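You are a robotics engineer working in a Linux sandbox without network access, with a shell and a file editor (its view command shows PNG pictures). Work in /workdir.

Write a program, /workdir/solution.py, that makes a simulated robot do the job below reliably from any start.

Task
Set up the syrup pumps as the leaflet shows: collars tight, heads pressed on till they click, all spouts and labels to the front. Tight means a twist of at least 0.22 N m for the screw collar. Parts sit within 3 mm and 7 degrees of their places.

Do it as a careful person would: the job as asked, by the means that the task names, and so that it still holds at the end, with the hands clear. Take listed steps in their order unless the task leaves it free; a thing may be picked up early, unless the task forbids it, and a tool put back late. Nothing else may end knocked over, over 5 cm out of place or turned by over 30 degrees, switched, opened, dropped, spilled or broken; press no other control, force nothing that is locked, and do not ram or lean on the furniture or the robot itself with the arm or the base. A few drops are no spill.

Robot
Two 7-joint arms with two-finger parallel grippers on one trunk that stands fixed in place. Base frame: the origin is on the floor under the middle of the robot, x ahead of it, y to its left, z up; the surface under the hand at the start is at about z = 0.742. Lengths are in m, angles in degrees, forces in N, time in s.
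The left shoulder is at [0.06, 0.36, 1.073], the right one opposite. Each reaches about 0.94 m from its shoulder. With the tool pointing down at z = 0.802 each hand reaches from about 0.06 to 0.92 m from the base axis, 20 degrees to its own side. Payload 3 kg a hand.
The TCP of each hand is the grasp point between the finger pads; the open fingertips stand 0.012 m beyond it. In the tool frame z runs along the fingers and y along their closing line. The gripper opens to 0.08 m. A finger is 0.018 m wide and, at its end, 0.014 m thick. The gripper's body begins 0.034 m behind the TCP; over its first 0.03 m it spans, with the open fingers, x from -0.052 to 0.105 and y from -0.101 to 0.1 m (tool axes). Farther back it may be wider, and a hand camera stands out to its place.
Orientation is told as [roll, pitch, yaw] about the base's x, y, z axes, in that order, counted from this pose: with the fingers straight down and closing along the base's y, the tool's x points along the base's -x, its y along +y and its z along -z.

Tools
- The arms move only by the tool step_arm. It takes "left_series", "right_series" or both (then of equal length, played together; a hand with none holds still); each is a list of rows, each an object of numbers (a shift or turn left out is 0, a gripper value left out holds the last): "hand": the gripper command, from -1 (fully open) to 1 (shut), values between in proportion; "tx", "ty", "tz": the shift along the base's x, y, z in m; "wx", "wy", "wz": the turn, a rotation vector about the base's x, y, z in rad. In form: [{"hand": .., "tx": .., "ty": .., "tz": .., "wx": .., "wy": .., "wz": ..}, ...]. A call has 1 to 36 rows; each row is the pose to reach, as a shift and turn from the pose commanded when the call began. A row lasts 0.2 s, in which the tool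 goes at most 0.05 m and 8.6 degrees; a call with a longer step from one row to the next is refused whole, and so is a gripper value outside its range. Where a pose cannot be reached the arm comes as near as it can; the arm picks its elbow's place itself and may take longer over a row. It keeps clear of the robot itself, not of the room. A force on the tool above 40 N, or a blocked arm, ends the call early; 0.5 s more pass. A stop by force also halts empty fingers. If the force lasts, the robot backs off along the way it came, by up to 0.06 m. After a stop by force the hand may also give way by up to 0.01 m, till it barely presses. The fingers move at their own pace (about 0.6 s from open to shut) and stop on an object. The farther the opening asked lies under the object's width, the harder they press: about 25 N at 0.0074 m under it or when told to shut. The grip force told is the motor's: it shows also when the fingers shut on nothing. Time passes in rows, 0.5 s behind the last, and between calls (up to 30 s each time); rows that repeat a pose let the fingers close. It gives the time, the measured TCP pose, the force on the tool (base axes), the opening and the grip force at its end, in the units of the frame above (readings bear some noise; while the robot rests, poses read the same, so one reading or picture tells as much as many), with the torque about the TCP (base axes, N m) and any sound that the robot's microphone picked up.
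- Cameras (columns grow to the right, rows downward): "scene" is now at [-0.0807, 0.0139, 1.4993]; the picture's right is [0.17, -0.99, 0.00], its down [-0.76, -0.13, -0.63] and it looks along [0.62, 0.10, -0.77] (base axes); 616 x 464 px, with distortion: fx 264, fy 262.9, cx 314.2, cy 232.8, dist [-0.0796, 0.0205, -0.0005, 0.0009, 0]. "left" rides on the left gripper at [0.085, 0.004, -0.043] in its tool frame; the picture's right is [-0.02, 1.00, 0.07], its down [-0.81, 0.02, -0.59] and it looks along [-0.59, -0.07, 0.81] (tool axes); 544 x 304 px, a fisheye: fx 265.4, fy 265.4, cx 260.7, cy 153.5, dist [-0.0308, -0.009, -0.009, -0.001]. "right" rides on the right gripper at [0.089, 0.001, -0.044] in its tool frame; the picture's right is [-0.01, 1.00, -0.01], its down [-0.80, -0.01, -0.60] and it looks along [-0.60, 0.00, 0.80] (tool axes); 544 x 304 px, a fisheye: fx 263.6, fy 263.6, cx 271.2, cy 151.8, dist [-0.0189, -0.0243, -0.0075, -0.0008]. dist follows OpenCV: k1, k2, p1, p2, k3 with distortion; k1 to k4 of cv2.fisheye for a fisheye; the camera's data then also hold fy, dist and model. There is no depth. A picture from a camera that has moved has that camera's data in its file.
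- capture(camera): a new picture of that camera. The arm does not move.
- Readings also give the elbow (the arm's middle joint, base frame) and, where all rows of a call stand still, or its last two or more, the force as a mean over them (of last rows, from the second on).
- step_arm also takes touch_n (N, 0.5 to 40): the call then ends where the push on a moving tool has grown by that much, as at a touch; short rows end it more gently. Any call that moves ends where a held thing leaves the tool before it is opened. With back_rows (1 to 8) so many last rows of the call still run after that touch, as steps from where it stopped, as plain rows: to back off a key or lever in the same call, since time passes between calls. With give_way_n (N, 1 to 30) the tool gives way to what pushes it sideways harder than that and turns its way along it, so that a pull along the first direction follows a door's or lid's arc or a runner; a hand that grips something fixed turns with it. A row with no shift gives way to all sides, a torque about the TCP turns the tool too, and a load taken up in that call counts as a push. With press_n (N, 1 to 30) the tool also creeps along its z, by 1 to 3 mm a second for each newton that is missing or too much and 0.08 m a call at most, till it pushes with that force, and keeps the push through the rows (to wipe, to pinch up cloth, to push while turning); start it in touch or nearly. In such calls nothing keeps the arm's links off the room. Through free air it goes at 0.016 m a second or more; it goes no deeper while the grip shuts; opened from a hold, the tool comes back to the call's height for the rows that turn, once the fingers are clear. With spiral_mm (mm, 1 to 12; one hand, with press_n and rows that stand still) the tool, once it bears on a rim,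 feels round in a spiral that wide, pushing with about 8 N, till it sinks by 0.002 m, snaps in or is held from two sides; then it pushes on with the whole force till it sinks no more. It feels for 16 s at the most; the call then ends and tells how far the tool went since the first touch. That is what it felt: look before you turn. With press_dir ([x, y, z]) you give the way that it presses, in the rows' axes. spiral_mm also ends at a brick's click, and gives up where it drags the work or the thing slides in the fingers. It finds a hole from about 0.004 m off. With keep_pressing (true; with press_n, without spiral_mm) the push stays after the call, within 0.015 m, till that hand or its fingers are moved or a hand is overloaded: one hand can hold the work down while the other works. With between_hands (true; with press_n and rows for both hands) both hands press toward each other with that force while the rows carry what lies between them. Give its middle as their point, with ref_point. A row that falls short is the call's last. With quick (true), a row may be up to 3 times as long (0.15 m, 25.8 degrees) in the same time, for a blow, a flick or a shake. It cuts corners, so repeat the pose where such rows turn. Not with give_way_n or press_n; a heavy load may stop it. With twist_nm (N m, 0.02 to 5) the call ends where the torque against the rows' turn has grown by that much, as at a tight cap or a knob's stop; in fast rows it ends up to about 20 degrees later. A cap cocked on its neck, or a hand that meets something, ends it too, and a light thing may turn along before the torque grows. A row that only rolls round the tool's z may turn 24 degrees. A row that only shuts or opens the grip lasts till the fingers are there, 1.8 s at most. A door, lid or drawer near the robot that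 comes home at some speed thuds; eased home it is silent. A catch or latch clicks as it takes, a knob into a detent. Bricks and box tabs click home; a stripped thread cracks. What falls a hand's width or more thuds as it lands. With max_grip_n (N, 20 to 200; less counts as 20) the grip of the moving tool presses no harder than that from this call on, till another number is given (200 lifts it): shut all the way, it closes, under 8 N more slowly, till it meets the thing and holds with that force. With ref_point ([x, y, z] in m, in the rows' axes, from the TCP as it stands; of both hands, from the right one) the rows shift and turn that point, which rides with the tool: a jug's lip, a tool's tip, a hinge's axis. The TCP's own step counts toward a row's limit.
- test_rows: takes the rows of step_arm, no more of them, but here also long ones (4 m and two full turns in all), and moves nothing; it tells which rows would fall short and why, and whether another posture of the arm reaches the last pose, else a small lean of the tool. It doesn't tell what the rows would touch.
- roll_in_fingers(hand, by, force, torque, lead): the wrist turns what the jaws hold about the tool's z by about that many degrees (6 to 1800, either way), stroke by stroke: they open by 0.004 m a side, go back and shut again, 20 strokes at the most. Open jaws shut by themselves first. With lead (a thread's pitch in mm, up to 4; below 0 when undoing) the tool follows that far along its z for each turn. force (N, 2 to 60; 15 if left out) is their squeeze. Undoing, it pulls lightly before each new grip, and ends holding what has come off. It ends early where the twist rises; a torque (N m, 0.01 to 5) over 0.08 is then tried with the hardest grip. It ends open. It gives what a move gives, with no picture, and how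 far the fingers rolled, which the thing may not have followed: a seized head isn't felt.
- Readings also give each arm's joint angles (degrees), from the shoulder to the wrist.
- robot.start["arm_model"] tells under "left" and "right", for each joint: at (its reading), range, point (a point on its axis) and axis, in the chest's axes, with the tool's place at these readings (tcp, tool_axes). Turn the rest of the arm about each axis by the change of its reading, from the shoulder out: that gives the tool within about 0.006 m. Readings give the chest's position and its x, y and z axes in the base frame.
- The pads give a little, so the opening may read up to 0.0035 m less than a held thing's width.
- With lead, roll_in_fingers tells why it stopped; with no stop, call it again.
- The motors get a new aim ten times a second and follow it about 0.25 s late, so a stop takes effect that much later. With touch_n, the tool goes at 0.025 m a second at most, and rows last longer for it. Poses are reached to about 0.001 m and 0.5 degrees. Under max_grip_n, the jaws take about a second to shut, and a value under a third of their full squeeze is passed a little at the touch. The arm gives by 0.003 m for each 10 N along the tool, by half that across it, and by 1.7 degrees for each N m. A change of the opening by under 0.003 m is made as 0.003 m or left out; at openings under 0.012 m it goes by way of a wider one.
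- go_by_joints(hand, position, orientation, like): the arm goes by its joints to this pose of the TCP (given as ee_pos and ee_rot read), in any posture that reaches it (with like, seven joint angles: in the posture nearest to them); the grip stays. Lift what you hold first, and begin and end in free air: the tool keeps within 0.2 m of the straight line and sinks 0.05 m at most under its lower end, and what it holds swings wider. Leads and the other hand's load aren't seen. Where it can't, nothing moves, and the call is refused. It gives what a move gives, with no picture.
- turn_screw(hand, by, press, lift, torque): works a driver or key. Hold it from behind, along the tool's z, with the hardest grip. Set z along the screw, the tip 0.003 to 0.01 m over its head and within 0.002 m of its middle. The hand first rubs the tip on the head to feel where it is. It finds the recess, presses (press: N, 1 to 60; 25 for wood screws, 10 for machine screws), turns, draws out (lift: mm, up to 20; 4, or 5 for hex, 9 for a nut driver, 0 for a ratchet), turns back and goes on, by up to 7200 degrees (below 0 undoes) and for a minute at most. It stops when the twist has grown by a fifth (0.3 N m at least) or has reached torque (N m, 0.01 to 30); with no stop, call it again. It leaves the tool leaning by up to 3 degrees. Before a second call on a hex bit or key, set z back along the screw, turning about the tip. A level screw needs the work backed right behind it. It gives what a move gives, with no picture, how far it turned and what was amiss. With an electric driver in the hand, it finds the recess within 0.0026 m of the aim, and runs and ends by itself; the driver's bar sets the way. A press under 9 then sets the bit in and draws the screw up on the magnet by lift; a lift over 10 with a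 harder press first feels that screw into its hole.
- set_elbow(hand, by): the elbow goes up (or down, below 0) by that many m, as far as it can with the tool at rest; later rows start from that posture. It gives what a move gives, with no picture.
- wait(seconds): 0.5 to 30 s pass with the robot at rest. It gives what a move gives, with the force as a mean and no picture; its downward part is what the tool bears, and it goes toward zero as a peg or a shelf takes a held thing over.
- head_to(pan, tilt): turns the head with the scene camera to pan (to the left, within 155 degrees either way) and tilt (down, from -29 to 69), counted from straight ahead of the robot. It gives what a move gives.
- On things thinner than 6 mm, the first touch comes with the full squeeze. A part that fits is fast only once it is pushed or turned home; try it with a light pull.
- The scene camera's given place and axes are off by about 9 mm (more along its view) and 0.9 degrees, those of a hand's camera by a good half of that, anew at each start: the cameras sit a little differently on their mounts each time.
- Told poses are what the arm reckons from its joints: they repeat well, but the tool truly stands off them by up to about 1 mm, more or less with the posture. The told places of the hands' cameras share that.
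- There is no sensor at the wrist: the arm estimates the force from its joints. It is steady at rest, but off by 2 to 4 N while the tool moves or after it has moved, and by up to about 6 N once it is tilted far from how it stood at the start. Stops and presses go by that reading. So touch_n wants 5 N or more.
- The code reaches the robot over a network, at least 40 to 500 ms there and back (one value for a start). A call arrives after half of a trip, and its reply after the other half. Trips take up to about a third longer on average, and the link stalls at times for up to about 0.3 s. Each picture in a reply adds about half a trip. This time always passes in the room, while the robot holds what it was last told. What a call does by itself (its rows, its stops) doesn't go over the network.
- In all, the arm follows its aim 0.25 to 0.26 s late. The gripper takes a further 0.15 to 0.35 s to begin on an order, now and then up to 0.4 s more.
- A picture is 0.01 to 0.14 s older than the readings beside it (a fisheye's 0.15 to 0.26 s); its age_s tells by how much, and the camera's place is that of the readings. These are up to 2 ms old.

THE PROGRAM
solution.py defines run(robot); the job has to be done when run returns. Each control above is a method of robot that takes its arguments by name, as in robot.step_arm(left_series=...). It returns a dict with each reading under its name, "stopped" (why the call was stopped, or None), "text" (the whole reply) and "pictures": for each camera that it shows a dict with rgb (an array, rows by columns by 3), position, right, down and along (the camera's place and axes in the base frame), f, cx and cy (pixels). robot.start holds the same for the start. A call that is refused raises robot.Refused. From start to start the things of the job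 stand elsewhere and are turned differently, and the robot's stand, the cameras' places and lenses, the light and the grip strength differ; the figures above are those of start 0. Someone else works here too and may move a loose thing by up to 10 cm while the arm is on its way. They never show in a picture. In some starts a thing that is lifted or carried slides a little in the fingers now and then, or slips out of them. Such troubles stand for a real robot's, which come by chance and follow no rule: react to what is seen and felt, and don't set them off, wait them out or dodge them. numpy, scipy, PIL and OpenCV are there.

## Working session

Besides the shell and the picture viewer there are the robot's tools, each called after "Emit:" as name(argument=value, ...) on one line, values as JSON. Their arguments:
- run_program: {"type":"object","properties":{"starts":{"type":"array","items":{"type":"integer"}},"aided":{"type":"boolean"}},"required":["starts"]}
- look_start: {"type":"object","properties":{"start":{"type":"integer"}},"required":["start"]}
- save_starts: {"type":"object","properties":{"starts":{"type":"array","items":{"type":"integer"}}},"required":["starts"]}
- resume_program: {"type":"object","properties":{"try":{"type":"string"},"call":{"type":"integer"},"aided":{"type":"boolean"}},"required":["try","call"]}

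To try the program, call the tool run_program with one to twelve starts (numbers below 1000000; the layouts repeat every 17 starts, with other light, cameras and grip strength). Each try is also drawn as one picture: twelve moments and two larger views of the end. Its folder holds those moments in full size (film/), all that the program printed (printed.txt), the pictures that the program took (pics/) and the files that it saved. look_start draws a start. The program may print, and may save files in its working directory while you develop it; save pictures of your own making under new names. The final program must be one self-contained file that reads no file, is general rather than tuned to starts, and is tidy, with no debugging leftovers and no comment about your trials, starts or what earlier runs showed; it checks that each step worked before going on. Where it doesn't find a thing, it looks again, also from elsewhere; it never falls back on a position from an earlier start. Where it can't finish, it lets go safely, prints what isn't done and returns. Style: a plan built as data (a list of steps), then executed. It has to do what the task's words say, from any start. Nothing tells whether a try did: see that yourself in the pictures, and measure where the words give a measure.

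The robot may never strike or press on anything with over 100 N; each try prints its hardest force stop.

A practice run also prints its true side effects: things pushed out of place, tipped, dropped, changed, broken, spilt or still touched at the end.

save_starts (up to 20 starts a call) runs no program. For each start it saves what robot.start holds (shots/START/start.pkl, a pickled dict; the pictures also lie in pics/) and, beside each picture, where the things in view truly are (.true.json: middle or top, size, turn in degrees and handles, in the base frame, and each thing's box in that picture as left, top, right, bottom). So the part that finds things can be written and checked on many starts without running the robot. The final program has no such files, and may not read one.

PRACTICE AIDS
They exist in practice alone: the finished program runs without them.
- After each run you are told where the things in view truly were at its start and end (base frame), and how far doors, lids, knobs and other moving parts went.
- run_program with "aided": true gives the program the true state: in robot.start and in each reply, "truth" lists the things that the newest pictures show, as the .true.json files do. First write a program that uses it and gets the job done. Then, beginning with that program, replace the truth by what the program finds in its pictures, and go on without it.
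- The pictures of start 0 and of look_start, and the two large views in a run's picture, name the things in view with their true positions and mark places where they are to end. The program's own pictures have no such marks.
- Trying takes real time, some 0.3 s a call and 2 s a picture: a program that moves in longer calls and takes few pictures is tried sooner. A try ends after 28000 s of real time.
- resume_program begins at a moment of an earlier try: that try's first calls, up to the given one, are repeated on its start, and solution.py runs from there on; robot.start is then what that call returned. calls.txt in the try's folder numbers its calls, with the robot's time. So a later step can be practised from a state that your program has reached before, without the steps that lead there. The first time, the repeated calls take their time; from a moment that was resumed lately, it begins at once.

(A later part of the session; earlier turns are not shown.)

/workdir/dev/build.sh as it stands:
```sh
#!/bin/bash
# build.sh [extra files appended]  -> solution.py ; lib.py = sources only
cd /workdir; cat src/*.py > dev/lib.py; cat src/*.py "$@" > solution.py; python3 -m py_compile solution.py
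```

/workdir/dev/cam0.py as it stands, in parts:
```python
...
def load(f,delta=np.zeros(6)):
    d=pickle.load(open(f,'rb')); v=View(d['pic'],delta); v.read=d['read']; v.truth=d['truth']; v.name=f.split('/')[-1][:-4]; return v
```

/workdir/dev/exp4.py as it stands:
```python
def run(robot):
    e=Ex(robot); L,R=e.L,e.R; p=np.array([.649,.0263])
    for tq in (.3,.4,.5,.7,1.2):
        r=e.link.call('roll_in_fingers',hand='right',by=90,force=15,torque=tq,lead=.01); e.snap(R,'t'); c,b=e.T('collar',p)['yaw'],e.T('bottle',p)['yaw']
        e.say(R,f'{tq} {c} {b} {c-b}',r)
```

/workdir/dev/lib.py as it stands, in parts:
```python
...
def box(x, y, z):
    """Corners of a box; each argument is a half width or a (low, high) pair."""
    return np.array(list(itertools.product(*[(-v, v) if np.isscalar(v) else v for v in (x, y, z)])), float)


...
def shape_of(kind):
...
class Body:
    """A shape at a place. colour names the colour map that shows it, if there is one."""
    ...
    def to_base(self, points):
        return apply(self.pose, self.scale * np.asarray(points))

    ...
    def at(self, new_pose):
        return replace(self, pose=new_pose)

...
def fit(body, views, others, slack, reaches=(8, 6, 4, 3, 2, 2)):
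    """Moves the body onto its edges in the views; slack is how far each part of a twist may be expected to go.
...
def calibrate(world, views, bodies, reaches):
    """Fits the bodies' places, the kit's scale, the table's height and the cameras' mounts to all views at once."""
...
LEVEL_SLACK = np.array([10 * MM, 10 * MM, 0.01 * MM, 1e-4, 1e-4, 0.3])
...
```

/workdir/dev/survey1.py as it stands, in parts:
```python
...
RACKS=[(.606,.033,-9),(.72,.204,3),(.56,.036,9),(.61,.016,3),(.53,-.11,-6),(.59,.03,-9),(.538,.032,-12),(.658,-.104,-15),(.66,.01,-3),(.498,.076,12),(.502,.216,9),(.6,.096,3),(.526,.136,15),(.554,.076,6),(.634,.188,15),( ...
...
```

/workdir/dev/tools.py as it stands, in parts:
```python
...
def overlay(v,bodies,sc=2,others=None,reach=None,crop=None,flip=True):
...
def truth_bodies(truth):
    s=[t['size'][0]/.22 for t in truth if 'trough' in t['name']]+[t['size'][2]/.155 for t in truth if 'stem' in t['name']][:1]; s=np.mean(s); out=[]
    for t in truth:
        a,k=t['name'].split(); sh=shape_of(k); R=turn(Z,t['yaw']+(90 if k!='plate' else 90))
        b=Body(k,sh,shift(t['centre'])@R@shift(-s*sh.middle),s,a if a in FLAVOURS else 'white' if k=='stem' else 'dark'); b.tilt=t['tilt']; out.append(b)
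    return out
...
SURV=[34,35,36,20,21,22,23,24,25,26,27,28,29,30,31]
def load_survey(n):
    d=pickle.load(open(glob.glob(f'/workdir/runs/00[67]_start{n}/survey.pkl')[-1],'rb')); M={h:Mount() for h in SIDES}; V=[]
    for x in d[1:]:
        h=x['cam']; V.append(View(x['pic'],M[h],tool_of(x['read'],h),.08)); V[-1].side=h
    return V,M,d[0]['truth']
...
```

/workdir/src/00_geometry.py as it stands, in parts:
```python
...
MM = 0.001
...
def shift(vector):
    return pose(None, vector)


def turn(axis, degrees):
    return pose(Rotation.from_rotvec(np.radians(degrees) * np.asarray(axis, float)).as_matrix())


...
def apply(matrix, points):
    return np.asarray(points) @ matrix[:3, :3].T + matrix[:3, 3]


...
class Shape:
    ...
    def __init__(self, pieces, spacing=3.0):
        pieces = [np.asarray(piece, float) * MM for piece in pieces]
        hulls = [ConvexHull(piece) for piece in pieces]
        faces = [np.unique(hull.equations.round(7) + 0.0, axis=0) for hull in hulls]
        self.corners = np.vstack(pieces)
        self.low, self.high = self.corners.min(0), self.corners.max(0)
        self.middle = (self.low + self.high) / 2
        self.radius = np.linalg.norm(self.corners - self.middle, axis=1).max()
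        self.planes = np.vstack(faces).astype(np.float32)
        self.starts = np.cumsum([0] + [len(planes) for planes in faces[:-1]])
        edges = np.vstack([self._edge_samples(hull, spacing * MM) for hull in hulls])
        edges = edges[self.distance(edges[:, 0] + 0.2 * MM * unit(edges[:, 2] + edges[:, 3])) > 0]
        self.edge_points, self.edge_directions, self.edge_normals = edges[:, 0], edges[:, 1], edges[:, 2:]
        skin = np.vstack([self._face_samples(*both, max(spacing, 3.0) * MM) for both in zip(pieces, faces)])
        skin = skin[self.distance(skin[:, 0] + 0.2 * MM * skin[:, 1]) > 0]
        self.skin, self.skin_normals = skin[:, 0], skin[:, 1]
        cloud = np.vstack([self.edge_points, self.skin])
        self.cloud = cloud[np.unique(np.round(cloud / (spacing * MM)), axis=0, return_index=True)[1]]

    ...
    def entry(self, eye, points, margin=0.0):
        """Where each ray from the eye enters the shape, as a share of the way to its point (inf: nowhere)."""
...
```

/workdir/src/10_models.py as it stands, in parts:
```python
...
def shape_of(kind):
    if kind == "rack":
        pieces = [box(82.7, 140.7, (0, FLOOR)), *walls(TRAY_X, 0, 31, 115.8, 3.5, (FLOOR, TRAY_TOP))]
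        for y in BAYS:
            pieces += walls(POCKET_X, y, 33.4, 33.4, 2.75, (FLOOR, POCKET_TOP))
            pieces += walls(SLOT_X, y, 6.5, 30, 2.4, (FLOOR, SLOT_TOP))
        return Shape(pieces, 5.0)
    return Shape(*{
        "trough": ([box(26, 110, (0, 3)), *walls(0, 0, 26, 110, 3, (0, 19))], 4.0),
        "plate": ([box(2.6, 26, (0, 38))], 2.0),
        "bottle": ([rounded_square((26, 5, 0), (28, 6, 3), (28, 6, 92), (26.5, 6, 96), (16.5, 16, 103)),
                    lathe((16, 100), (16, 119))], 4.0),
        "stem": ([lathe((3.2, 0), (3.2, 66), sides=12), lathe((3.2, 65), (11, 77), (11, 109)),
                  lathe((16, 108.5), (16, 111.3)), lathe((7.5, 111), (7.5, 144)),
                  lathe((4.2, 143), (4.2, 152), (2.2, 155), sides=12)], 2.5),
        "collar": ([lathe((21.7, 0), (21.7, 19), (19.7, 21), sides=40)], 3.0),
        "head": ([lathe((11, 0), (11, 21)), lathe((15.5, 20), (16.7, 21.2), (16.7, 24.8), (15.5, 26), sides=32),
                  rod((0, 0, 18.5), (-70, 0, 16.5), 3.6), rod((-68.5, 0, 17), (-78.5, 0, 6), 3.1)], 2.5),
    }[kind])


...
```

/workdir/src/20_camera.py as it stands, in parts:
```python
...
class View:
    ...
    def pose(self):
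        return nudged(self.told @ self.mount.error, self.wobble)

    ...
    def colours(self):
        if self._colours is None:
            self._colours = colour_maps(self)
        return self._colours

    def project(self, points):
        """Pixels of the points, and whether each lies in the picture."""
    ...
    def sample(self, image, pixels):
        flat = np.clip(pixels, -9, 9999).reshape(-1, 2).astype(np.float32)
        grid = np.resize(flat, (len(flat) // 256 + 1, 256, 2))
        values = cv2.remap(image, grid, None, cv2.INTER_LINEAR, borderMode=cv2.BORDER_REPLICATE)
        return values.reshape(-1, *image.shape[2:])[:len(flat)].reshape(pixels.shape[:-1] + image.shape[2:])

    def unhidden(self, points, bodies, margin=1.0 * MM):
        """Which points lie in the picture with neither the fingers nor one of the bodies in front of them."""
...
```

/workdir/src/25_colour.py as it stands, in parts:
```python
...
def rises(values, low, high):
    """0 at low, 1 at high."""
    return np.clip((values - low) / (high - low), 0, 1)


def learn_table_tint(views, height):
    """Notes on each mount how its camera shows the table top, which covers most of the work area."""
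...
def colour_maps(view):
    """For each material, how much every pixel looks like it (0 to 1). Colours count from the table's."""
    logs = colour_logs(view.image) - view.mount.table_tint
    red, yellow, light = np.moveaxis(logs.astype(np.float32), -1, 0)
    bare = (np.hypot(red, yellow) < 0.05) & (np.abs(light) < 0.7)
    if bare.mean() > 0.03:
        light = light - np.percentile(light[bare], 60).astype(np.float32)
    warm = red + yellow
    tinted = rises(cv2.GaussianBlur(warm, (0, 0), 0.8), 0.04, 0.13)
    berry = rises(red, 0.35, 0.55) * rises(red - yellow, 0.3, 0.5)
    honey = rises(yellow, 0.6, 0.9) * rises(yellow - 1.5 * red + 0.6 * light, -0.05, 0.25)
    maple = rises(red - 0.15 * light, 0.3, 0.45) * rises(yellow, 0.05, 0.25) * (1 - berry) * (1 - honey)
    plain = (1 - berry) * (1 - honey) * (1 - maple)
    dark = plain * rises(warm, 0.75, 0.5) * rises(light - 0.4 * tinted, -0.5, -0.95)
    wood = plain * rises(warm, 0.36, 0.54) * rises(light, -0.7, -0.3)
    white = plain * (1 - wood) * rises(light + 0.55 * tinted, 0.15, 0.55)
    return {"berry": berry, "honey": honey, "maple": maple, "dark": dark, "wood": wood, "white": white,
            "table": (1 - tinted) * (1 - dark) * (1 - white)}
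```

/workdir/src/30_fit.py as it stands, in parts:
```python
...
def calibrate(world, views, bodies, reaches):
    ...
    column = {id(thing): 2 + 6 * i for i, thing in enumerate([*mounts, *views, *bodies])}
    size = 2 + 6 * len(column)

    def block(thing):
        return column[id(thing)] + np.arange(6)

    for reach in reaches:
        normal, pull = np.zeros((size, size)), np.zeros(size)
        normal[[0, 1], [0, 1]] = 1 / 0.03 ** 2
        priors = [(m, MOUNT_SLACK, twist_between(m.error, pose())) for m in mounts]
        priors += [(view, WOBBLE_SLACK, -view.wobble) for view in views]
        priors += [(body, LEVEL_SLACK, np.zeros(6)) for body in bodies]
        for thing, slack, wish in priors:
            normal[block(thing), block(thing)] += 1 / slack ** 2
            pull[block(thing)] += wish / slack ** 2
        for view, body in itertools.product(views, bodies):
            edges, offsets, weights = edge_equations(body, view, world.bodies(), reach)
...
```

View /workdir/tmp/a.png

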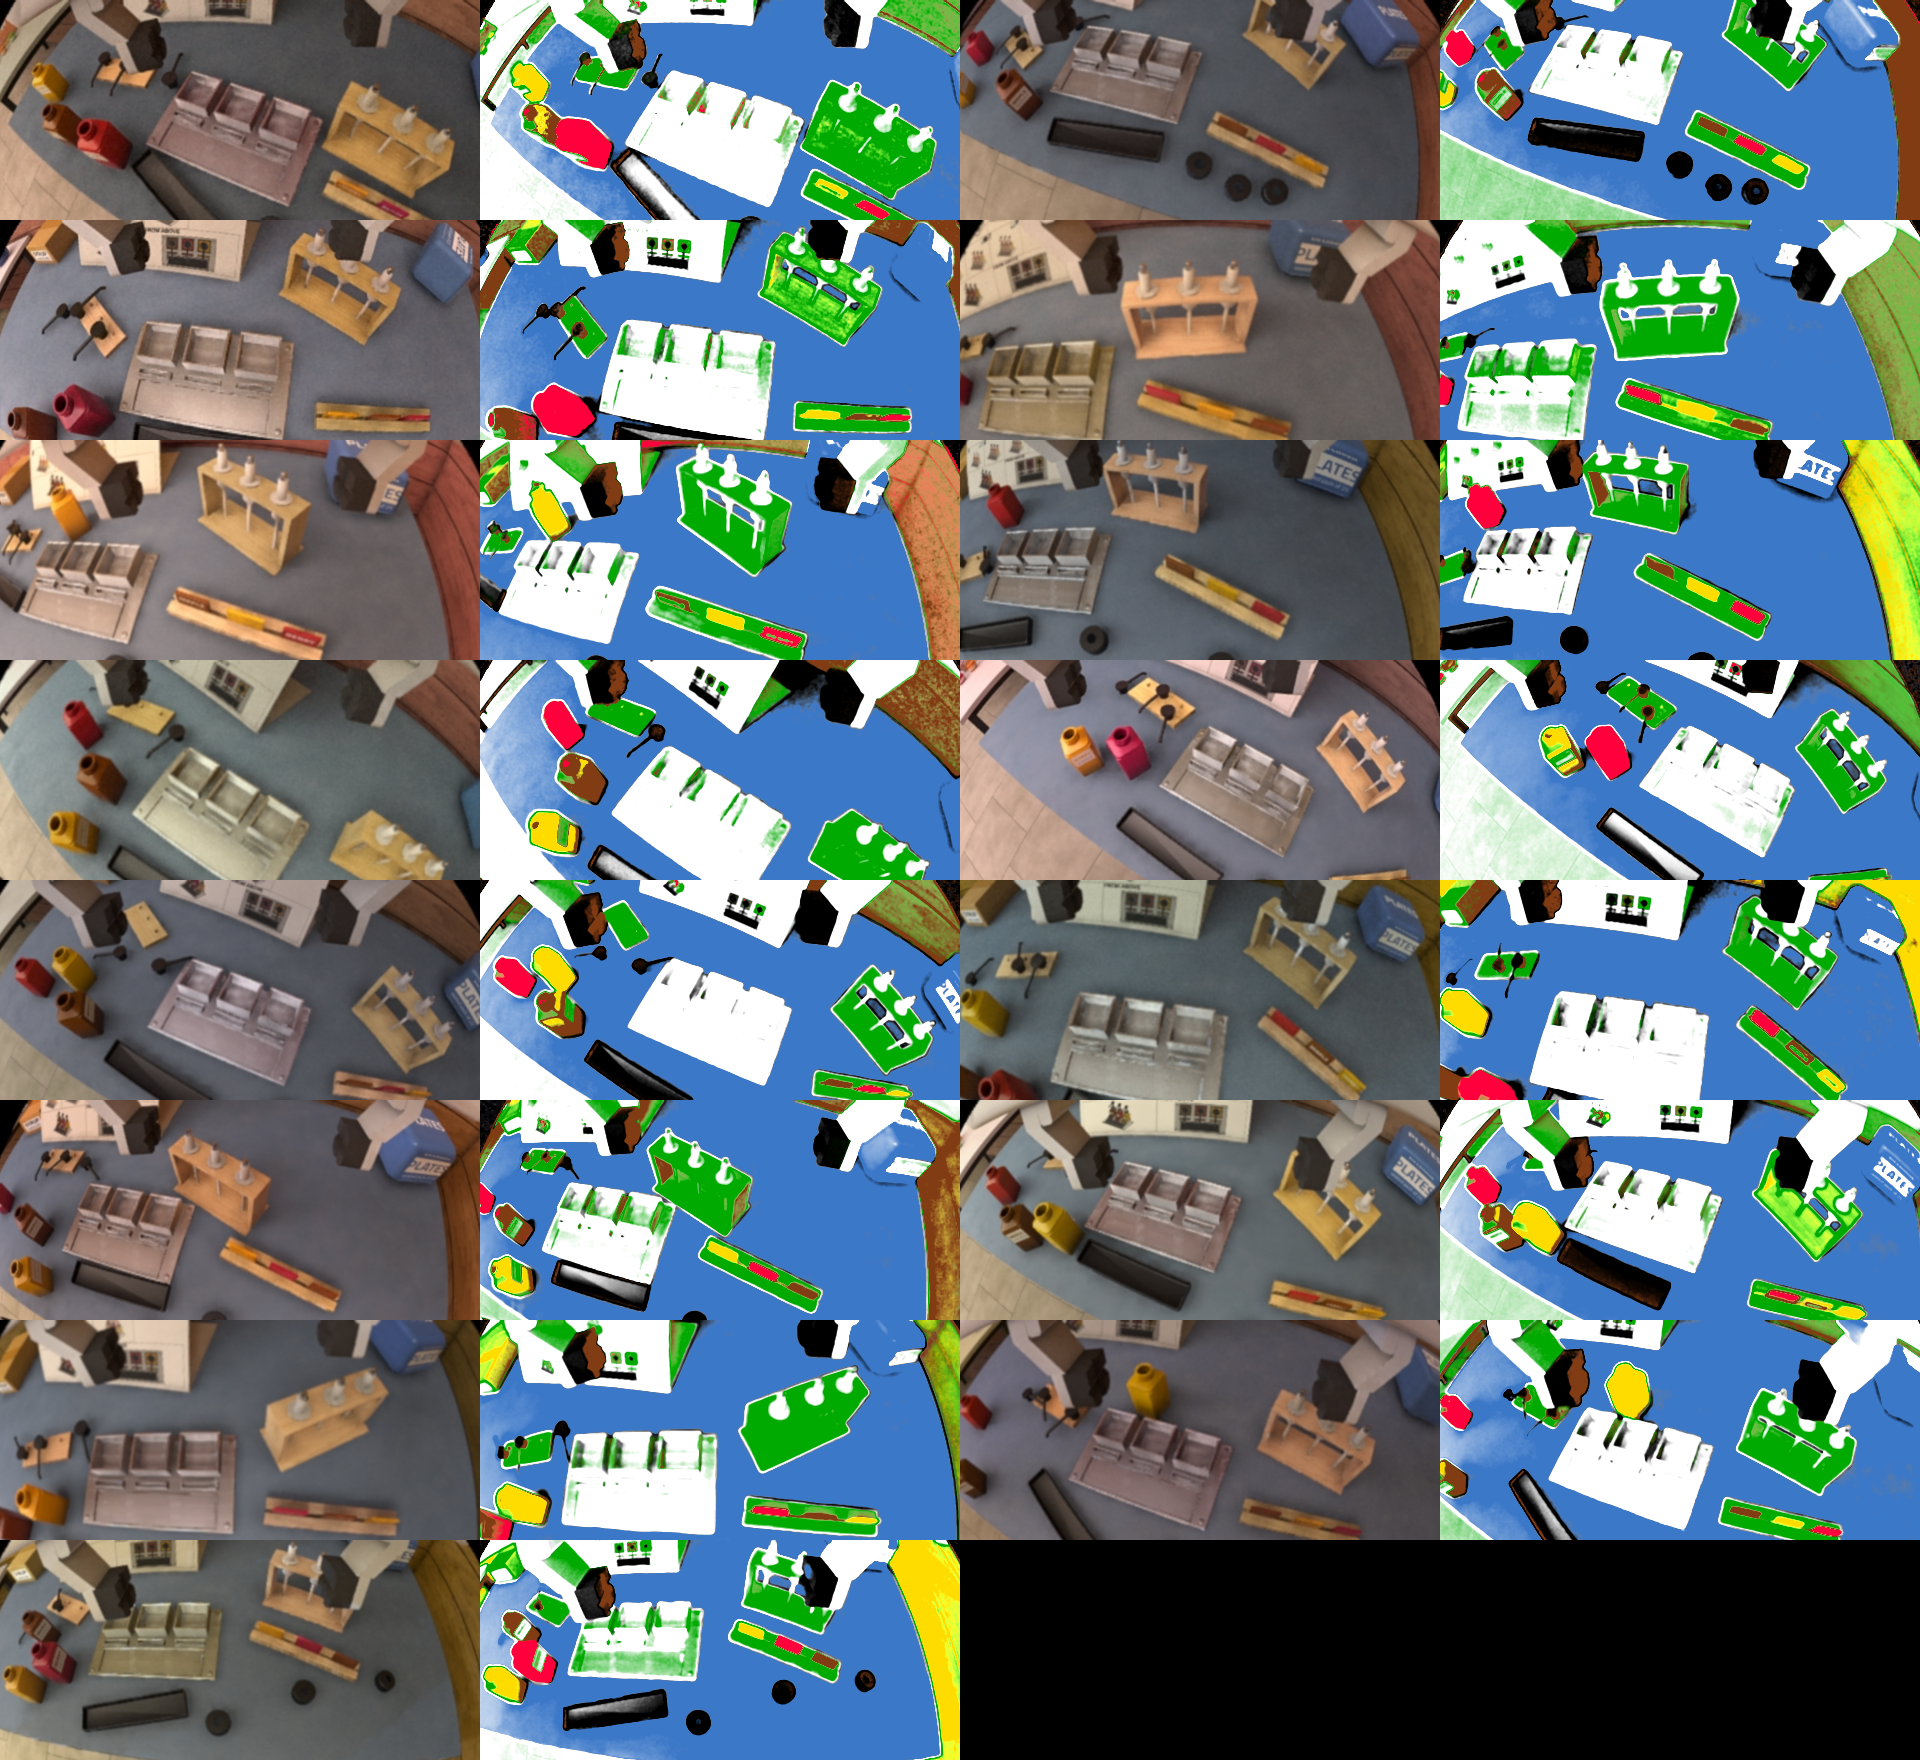

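```bash
cd /workdir && python3 - <<'E'
s=open('src/25_colour.py').read()
s=s.replace("dark = plain * rises(warm, 0.75, 0.5) * rises(light - 0.4 * tinted, -0.5, -0.95)","dark = rises(warm + 0.4 * light, 0.7, 0.4) * rises(light - 0.45 * tinted, -0.5, -0.95)")
s=s.replace("""            "table": (1 - tinted) * (1 - dark) * (1 - white)}""","""            "metal": white + wood * rises(warm, 0.8, 0.45), "table": (1 - tinted) * (1 - dark) * (1 - white)}""")
open('src/25_colour.py','w').write(s)
s=open('src/00_geometry.py').read()
s=s.replace("        self.corners = np.vstack(pieces)\n","        self.pieces, self.corners = pieces, np.vstack(pieces)\n")
open('src/00_geometry.py','w').write(s)
s=open('src/20_camera.py').read()
s=s.rstrip('\n')+'''

    def depth_map(self, bodies):
        """For each pixel, about how far the view is free of the fingers and the bodies."""
        eye, depth = self.eye, np.full(self.image.shape[:2], 9.0, np.float32)
        pieces = [body.to_base(piece) for body in [*bodies, self.fingers] for piece in body.shape.pieces]
        for piece in sorted(pieces, key=lambda corners: -np.linalg.norm(corners.mean(0) - eye)):
            pixels, inside = self.project(piece)
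            if inside.any():
                outline = cv2.convexHull(pixels.round().astype(np.int32))
                cv2.fillConvexPoly(depth, outline, float(np.linalg.norm(piece.mean(0) - eye)))
        return cv2.erode(depth, np.ones((3, 3) if self.mount.known else (31, 31)))

'''
open('src/20_camera.py','w').write(s)
E
cat > src/35_search.py <<'E'

# ---------------------------------------------------------------------------------------------- searching

def colour_volume(views, colour, blockers, grid):
    """How well all the views that see a grid point agree on the colour there."""
    total, weight = np.zeros(grid.shape[:-1], np.float32), np.zeros(grid.shape[:-1], np.float32)
    for view in views:
        pixels, inside = view.project(grid)
        distance = np.linalg.norm(grid[inside] - view.eye, axis=-1)
        maps = np.dstack([np.sqrt(view.colours[colour]), view.depth_map(blockers)])
        likeness, free = view.sample(maps, pixels[inside]).T
        seen = (distance < free) * 0.3 / np.maximum(distance, 0.2)
        total[inside] += seen * likeness
        weight[inside] += seen
    return (total / (weight + 0.15)) ** 3


def probe_points(body, margin, count=70):
    """Points just inside and well outside the body, for telling its colour from its surroundings."""
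    shape = body.shape
    around = shape.skin + margin * shape.skin_normals
    around = body.to_base(around[shape.distance(around) > 0.8 * margin])
    inner = body.to_base(shape.skin - 1.5 * MM * shape.skin_normals)
    around = around[(around[:, 2] > inner[:, 2].min() - 2 * MM) & (around[:, 2] < inner[:, 2].max() + 2 * MM)]
    picker = np.random.default_rng(0)
    return picker.choice(inner, count), picker.choice(around, count)


def search(body, rests, yaws, views, blockers, region, cell, count):
    """The likeliest distinct poses of the body, best first: each is a rest pose, turned and shifted in the region."""
    probes = [probe_points(body.at(rest), max(6 * MM, 1.7 * cell)) for rest in rests]
    everything = np.vstack([points for both in probes for points in both])
    pad = int(np.linalg.norm(everything[:, :2], axis=1).max() / cell) + 2
    floor, storey = everything[:, 2].min(), 1.5 * cell
    xs, ys = (np.arange(low - pad * cell, high + pad * cell, cell) for low, high in zip(*region))
    zs = np.arange(floor, everything[:, 2].max() + storey, storey)
    grid = np.stack(np.meshgrid(zs, xs, ys, indexing="ij"), -1)[..., [1, 2, 0]].astype(np.float32)
    volume = colour_volume(views, body.colour, blockers, grid)
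    width, length = len(xs) - 2 * pad, len(ys) - 2 * pad
    found = []
    for rest, (inner, around) in zip(rests, probes):
        scores = np.zeros((len(yaws), width, length), np.float32)
        for score, yaw in zip(scores, yaws):
            for points, gather in ((inner, np.add), (around, np.subtract)):
                cells = (apply(turn(Z, yaw), points) - floor * Z) / (cell, cell, storey) + (pad, pad, 0)
                for i, j, k in cells.round().astype(int):
                    gather(score, volume[k, i:i + width, j:j + length], out=score)
        best = scores.max(0) / len(inner)
        peaks = np.argwhere((best == ndimage.maximum_filter(best, pad)) & (best > 0.04))
        found += [(best[i, j], shift((xs[i + pad], ys[j + pad], 0)) @ turn(Z, yaws[scores[:, i, j].argmax()]) @ rest)
                  for i, j in peaks]
    return sorted(found, key=lambda entry: -entry[0])[:count]

E
cat > src/40_world.py <<'E'

# ---------------------------------------------------------------------------------------------- the work area

NOMINAL_TABLE = 0.742
WORK_AREA = np.array([(0.2, -0.62), (1.02, 0.8)])


class World:
    """What is known of the table and the things on it."""

    def __init__(self):
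        self.table, self.scale = NOMINAL_TABLE, 0.97
        self.known = []

    def bodies(self, *kinds):
        return [body for body in self.known if not kinds or body.kind in kinds]

    def new_body(self, kind, colour):
        return Body(kind, shape_of(kind), shift(self.table * Z), self.scale, colour)

    def resize(self, factor, rise):
        for body in self.known:
            body.scale *= factor
            body.pose = shift(((body.pose[2, 3] - self.table) * (factor - 1) + rise) * Z) @ body.pose
        self.scale *= factor
        self.table += rise

E
dev/build.sh dev/exp_base.py dev/exp4.py
cat > tmp/t.py <<'E'
import sys; sys.path.insert(0,'dev')
from tools import *
exec(open('dev/survey1.py').read().split('def run')[0])
out={}
for n in SURV:
    V,M,T=load_survey(n); O=V[:4] if len(V)>12 else [V[0],V[1],V[6],V[7]]; learn_table_tint(O,.742); W=World(); t0=time.time()
    r=W.new_body('rack','metal'); f=search(r,[r.pose],np.arange(-90,90,4),O,[],WORK_AREA,8*MM,2); r.pose=f[0][1]; W.known.append(r); t1=time.time()
    p0=r.pose[:2,3].copy()
    calibrate(W,O,[r],(14,10,7,5)); a=(W.scale,W.table)
    calibrate(W,V,[r],(12,8,6,4,3)); b=(W.scale,W.table); r.colour=None
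    for m in M.values(): m.known=True
    calibrate(W,V,[r],(3,3,2,2,2))
    s=truth_bodies(T)[0].scale; tz=[t['foot_top_z'][0] for t in T if 'bottle' in t['name']][0]
    c=fit(r.at(r.pose),V,[],LEVEL_SLACK,(2,))
    print(n,np.round([x[0] for x in f],2),((p0-r.pose[:2,3])*1e3).round(),r.pose[:2,3].round(3),RACKS[n%17],[(round(float(x/s-1)*100,1),round(float(y-tz)*1e3,1)) for x,y in(a,b,(W.scale,W.table))],round(c,2),round(t1-t0,1),round(time.time()-t1,1))
    out[n]=(W.scale,W.table,r.pose,{h:(m.error,m.table_tint) for h,m in M.items()})
pickle.dump(out,open('tmp/cals.pkl','wb'))
E
python3 tmp/t.py
```

```text
34 [0.23 0.22] [22.  1.] [ 0.57  -0.029] (0.606, 0.033, -9) [(-3.5, 6.7), (-5.0, 8.3), (-5.1, 9.7)] 0.14 0.2 1.0
35 [0.22 0.21] [ -9. -17.] [0.769 0.181] (0.72, 0.204, 3) [(-0.3, 1.6), (-0.3, 1.6), (-0.5, 1.6)] 0.17 0.2 0.9
36 [0.22 0.19] [ 12. -13.] [0.58  0.049] (0.56, 0.036, 9) [(-6.3, 0.4), (-6.9, 2.8), (-7.0, 3.3)] 0.18 0.2 0.9
20 [0.23 0.22] [ 10. -11.] [ 0.606 -0.025] (0.61, 0.016, 3) [(-1.7, 2.0), (-1.1, -0.6), (-0.5, -0.9)] 0.33 0.2 0.8
21 [0.19 0.19] [  8. -23.] [0.24  0.083] (0.53, -0.11, -6) [(-0.6, 15.1), (1.7, 4.8), (1.3, 3.9)] 0.18 0.2 0.6
22 [0.26 0.24] [-1. -3.] [0.553 0.047] (0.59, 0.03, -9) [(3.3, -4.2), (2.1, -2.4), (2.0, -2.9)] 0.14 0.2 0.7
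23 [0.22 0.22] [ -1. -10.] [0.537 0.006] (0.538, 0.032, -12) [(-0.3, 12.5), (-1.8, 13.2), (-2.2, 14.0)] 0.16 0.2 0.9
24 [0.25 0.21] [ 3. -1.] [ 0.629 -0.099] (0.658, -0.104, -15) [(-0.8, 17.1), (-2.2, 16.3), (-2.4, 17.7)] 0.14 0.2 0.9
25 [0.26 0.21] [-18. -17.] [0.69  0.005] (0.66, 0.01, -3) [(-0.3, 5.1), (-0.6, 3.0), (-0.2, 4.6)] 0.17 0.2 0.9
26 [0.25 0.21] [ 7. -4.] [0.489 0.064] (0.498, 0.076, 12) [(-0.8, 9.0), (-1.8, 10.0), (-1.7, 9.0)] 0.13 0.2 0.8
27 [0.27 0.2 ] [ -0. -10.] [0.504 0.23 ] (0.502, 0.216, 9) [(-1.0, 9.2), (-1.9, 10.4), (-1.8, 9.3)] 0.14 0.1 0.7
28 [0.23 0.22] [ 11. -10.] [0.941 0.094] (0.6, 0.096, 3) [(-3.5, -18.7), (-8.5, -2.3), (-7.7, -3.6)] 0.24 0.1 0.6
29 [0.22 0.21] [-2. -0.] [0.554 0.116] (0.526, 0.136, 15) [(-6.0, 16.0), (-7.7, 20.3), (-7.7, 21.2)] 0.12 0.1 0.7
30 [0.2 0.2] [-24. -15.] [0.928 0.579] (0.554, 0.076, 6) [(-0.2, 15.2), (2.3, 12.1), (4.7, 8.9)] 0.19 0.2 0.6
31 [0.24 0.23] [ 5. -1.] [0.643 0.117] (0.634, 0.188, 15) [(-2.0, 11.5), (-2.8, 16.2), (-3.3, 15.9)] 0.12 0.2 0.8
```

```bash
cd /workdir && python3 - <<'E'
s=open('src/35_search.py').read()
a=s.index("    shape = body.shape\n    around"); b=s.index("    picker =")
s=s[:a]+'''    shape = body.shape
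    inner, around = (body.to_base(shape.skin + depth * shape.skin_normals) for depth in (-1.5 * MM, margin))
    low, high = inner[:, 2].min() - 2 * MM, inner[:, 2].max() + 2 * MM
    around = around[(around[:, 2] > low) & (around[:, 2] < high)]
    for drop in np.arange(0, high - low, margin):
        around = around[body.distance(around - drop * Z) > 0.7 * margin]
'''+s[b:]
open('src/35_search.py','w').write(s)
E
dev/build.sh dev/exp_base.py dev/exp4.py; python3 tmp/t.py
```

```text
34 [0.62 0.39] [ 8. -6.] [0.608 0.034] (0.606, 0.033, -9) [(-1.4, -2.3), (-0.8, -0.7), (-0.1, -2.3)] 0.46 0.2 1.0
35 [0.42 0.37] [  7. -11.] [0.697 0.183] (0.72, 0.204, 3) [(-2.7, 7.2), (-1.5, 0.5), (-0.8, -0.6)] 0.48 0.2 0.8
36 [0.48 0.36] [  5. -24.] [0.547 0.06 ] (0.56, 0.036, 9) [(-1.6, 5.1), (-1.1, 0.7), (-0.4, 0.3)] 0.54 0.2 0.8
20 [0.48 0.4 ] [ 3. -6.] [0.605 0.002] (0.61, 0.016, 3) [(-0.8, 0.3), (-1.0, 0.6), (-0.3, -0.4)] 0.5 0.1 0.6
21 [0.38 0.31] [10.  3.] [0.238 0.081] (0.53, -0.11, -6) [(0.2, 19.8), (4.1, 4.5), (4.2, 3.4)] 0.17 0.1 0.5
22 [0.5  0.37] [6. 6.] [0.578 0.054] (0.59, 0.03, -9) [(-1.3, 3.5), (-1.2, 0.2), (-0.4, -0.1)] 0.52 0.1 0.6
23 [0.59 0.41] [  7. -21.] [0.545 0.017] (0.538, 0.032, -12) [(-0.8, 3.7), (-1.0, -1.0), (-0.4, -1.2)] 0.46 0.2 0.8
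24 [0.5 0.4] [ 3. -0.] [ 0.661 -0.1  ] (0.658, -0.104, -15) [(-2.1, 4.6), (-1.2, 1.7), (-0.6, 1.1)] 0.48 0.2 0.8
25 [0.6  0.38] [12. 10.] [0.62 0.01] (0.66, 0.01, -3) [(-1.1, 3.8), (-0.9, -1.0), (-0.1, -0.9)] 0.49 0.2 0.8
26 [0.6  0.38] [2. 1.] [0.51  0.067] (0.498, 0.076, 12) [(-1.2, 10.3), (-1.0, 4.0), (-0.2, 3.6)] 0.47 0.2 0.8
27 [0.58 0.33] [1. 6.] [0.511 0.238] (0.502, 0.216, 9) [(-0.6, 1.2), (-0.6, 0.3), (0.1, -0.5)] 0.45 0.2 0.8
28 [0.48 0.33] [5. 3.] [0.635 0.097] (0.6, 0.096, 3) [(-2.1, 4.3), (-1.3, 0.9), (-0.6, -0.4)] 0.48 0.2 0.8
29 [0.58 0.39] [-4. -0.] [0.54 0.14] (0.526, 0.136, 15) [(-1.2, 1.6), (-0.9, -1.7), (-0.2, -2.2)] 0.44 0.2 0.9
30 [0.38 0.36] [-6. -4.] [0.886 0.448] (0.554, 0.076, 6) [(9.8, 8.5), (7.7, 10.3), (8.8, 7.1)] 0.2 0.2 0.7
31 [0.53 0.36] [13.  2.] [0.635 0.186] (0.634, 0.188, 15) [(-0.9, 5.3), (-1.2, 1.8), (-0.5, 1.4)] 0.47 0.2 0.8
```

```bash
cd /workdir && python3 - <<'E'
s=open('src/30_fit.py').read()
s=s.replace("normal[[0, 1], [0, 1]] = 1 / 0.03 ** 2","normal[[0, 1], [0, 1]] = 1 / np.square([0.03, world.table_slack])")
open('src/30_fit.py','w').write(s)
s=open('src/40_world.py').read()
s=s.replace("self.table, self.scale = NOMINAL_TABLE, 0.97","self.table, self.table_slack, self.scale = NOMINAL_TABLE, 10 * MM, 0.97")
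open('src/40_world.py','w').write(s)
s=open('src/10_models.py').read()
s=s.replace('''    }[kind])''','''        "stand": ([box(31, 90, (0, 6)), box(23, (82, 90), (6, 110)), box(23, (-90, -82), (6, 110)),
                   box(23, 90, (109, 114.5))], 6.0),
        "holder": ([box(15, 117, (0, 5)), box((4, 9), 117, (5, 15)), box((-9, -4), 117, (5, 15))], 5.0),
        "board": ([box(30, 75, (0, 12))], 5.0),
    }[kind])''')
open('src/10_models.py','w').write(s)
E
dev/build.sh dev/exp_base.py dev/exp4.py
cat > tmp/mkcal.py <<'E'
import sys; sys.path.insert(0,'dev')
from tools import *
exec(open('dev/survey1.py').read().split('def run')[0])
out={}
for n in SURV:
    V,M,T=load_survey(n); O=V[:4] if len(V)>12 else V; learn_table_tint(O,.742); W=World(); W.table=[t['foot_top_z'][0] for t in T if 'bottle' in t['name']][0]; W.table_slack=1e-6
    r=W.new_body('rack','metal'); c=np.array(RACKS[n%17][:2]); f=search(r,[r.pose],np.arange(-90,90,4),O,[],(c-.08,c+.08),8*MM,2); r.pose=f[0][1]; W.known.append(r)
    calibrate(W,O,[r],(14,10,7,5)); calibrate(W,V,[r],(12,8,6,4,3)); r.colour=None
    for m in M.values(): m.known=True
    calibrate(W,V,[r],(3,3,2,2,2,2,2,1.5,1.5,1.5)); print(n,round(W.scale/truth_bodies(T)[0].scale,3),end='; ')
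    out[n]=(W.scale,W.table,r.pose,{h:(m.error,m.table_tint) for h,m in M.items()})
pickle.dump(out,open('tmp/cals.pkl','wb'))
E
python3 tmp/mkcal.py
cat >> dev/tools.py <<'E'
def load_cal(n):
    V,M,T=load_survey(n); W=World(); W.scale,W.table,rp,m=pickle.load(open('/workdir/tmp/cals.pkl','rb'))[n]; W.table_slack=1e-6
    for h in M: M[h].error,M[h].table_tint=m[h]; M[h].known=True
    W.known.append(W.new_body('rack',None).at(rp)); return W,V,T
def best_views(b,V,k=1): return sorted([v for v in V if v.unhidden(b.to_base(b.shape.corners),[]).all()] or V,key=lambda v:np.linalg.norm(v.eye-b.middle))[:k]
E
cat > tmp/t.py <<'E'
import sys; sys.path.insert(0,'dev')
from tools import *
ims=[]; out={}
for n in SURV:
    W,V,T=load_cal(n); B=truth_bodies(T); W.known+=[b for b in B if b.kind=='bottle']; o=[]
    for k,cell in(('stand',8),('holder',5),('board',6)):
        t0=time.time(); b=W.new_body(k,'wood'); f=search(b,[b.pose],np.arange(-90,90,4),V,W.known,WORK_AREA,cell*MM,2); b.pose=f[0][1]; c=fit(b,V,W.known+B,LEVEL_SLACK); W.known.append(b); out[n,k]=b.pose
        o.append((k,np.round([x[0] for x in f],2),round(float(c),2),round(time.time()-t0,1)))
        if n in(34,26,27): ims+=[overlay(v,[b],3,crop=(600,440)) for v in best_views(b,V)]
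    print(n,*[' '.join(map(str,x)) for x in o])
grid(ims,3,'tmp/a.png'); pickle.dump(out,open('tmp/fix.pkl','wb'))
E
python3 tmp/t.py
```

```text
34 0.999; 35 0.993; 36 0.998; 20 0.998; 21 0.999; 22 0.998; 23 0.996; 24 0.995; 25 0.999; 26 1.001; 27 1.001; 28 0.995; 29 0.998; 30 0.999; 31 0.997; 34 stand [0.49 0.24] 0.1 1.0 holder [0.51 0.44] 0.32 0.7 board [0.67 0.42] 0.45 0.5
35 stand [0.62 0.24] 0.29 0.9 holder [0.57 0.38] 0.31 0.6 board [0.52 0.49] 0.41 0.5
36 stand [0.51 0.19] 0.23 1.0 holder [0.51 0.42] 0.24 0.7 board [0.46 0.4 ] 0.28 0.5
20 stand [0.52 0.15] 0.11 0.8 holder [0.6  0.32] 0.26 0.6 board [0.42 0.38] 0.32 0.4
21 stand [0.5  0.19] 0.25 0.8 holder [0.52 0.38] 0.04 0.6 board [0.46 0.42] 0.47 0.4
22 stand [0.49 0.2 ] 0.2 0.8 holder [0.53 0.41] 0.29 0.6 board [0.51 0.49] 0.21 0.5
23 stand [0.5  0.24] 0.14 1.0 holder [0.58 0.43] 0.23 0.7 board [0.64 0.36] 0.38 0.5
24 stand [0.58 0.2 ] 0.26 1.0 holder [0.6  0.36] 0.31 0.7 board [0.42 0.38] 0.44 0.6
25 stand [0.5 0.3] 0.24 1.0 holder [0.51 0.5 ] 0.32 0.7 board [0.76 0.4 ] 0.36 0.5
26 stand [0.57 0.19] 0.2 0.9 holder [0.54 0.43] 0.31 0.7 board [0.45 0.41] 0.28 0.5
27 stand [0.53 0.23] 0.19 1.0 holder [0.54 0.41] 0.23 0.7 board [0.64 0.43] 0.35 0.5
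28 stand [0.52 0.28] 0.23 1.0 holder [0.45 0.33] 0.26 0.7 board [0.45 0.35] 0.51 0.6
29 stand [0.46 0.2 ] 0.09 1.0 holder [0.54 0.47] 0.28 0.7 board [0.57 0.37] 0.41 0.5
30 stand [0.55 0.18] 0.25 0.9 holder [0.56 0.41] 0.27 0.7 board [0.48 0.42] 0.43 0.5
31 stand [0.56 0.21] 0.26 0.9 holder [0.54 0.46] 0.32 0.7 board [0.51 0.41] 0.44 0.5
```

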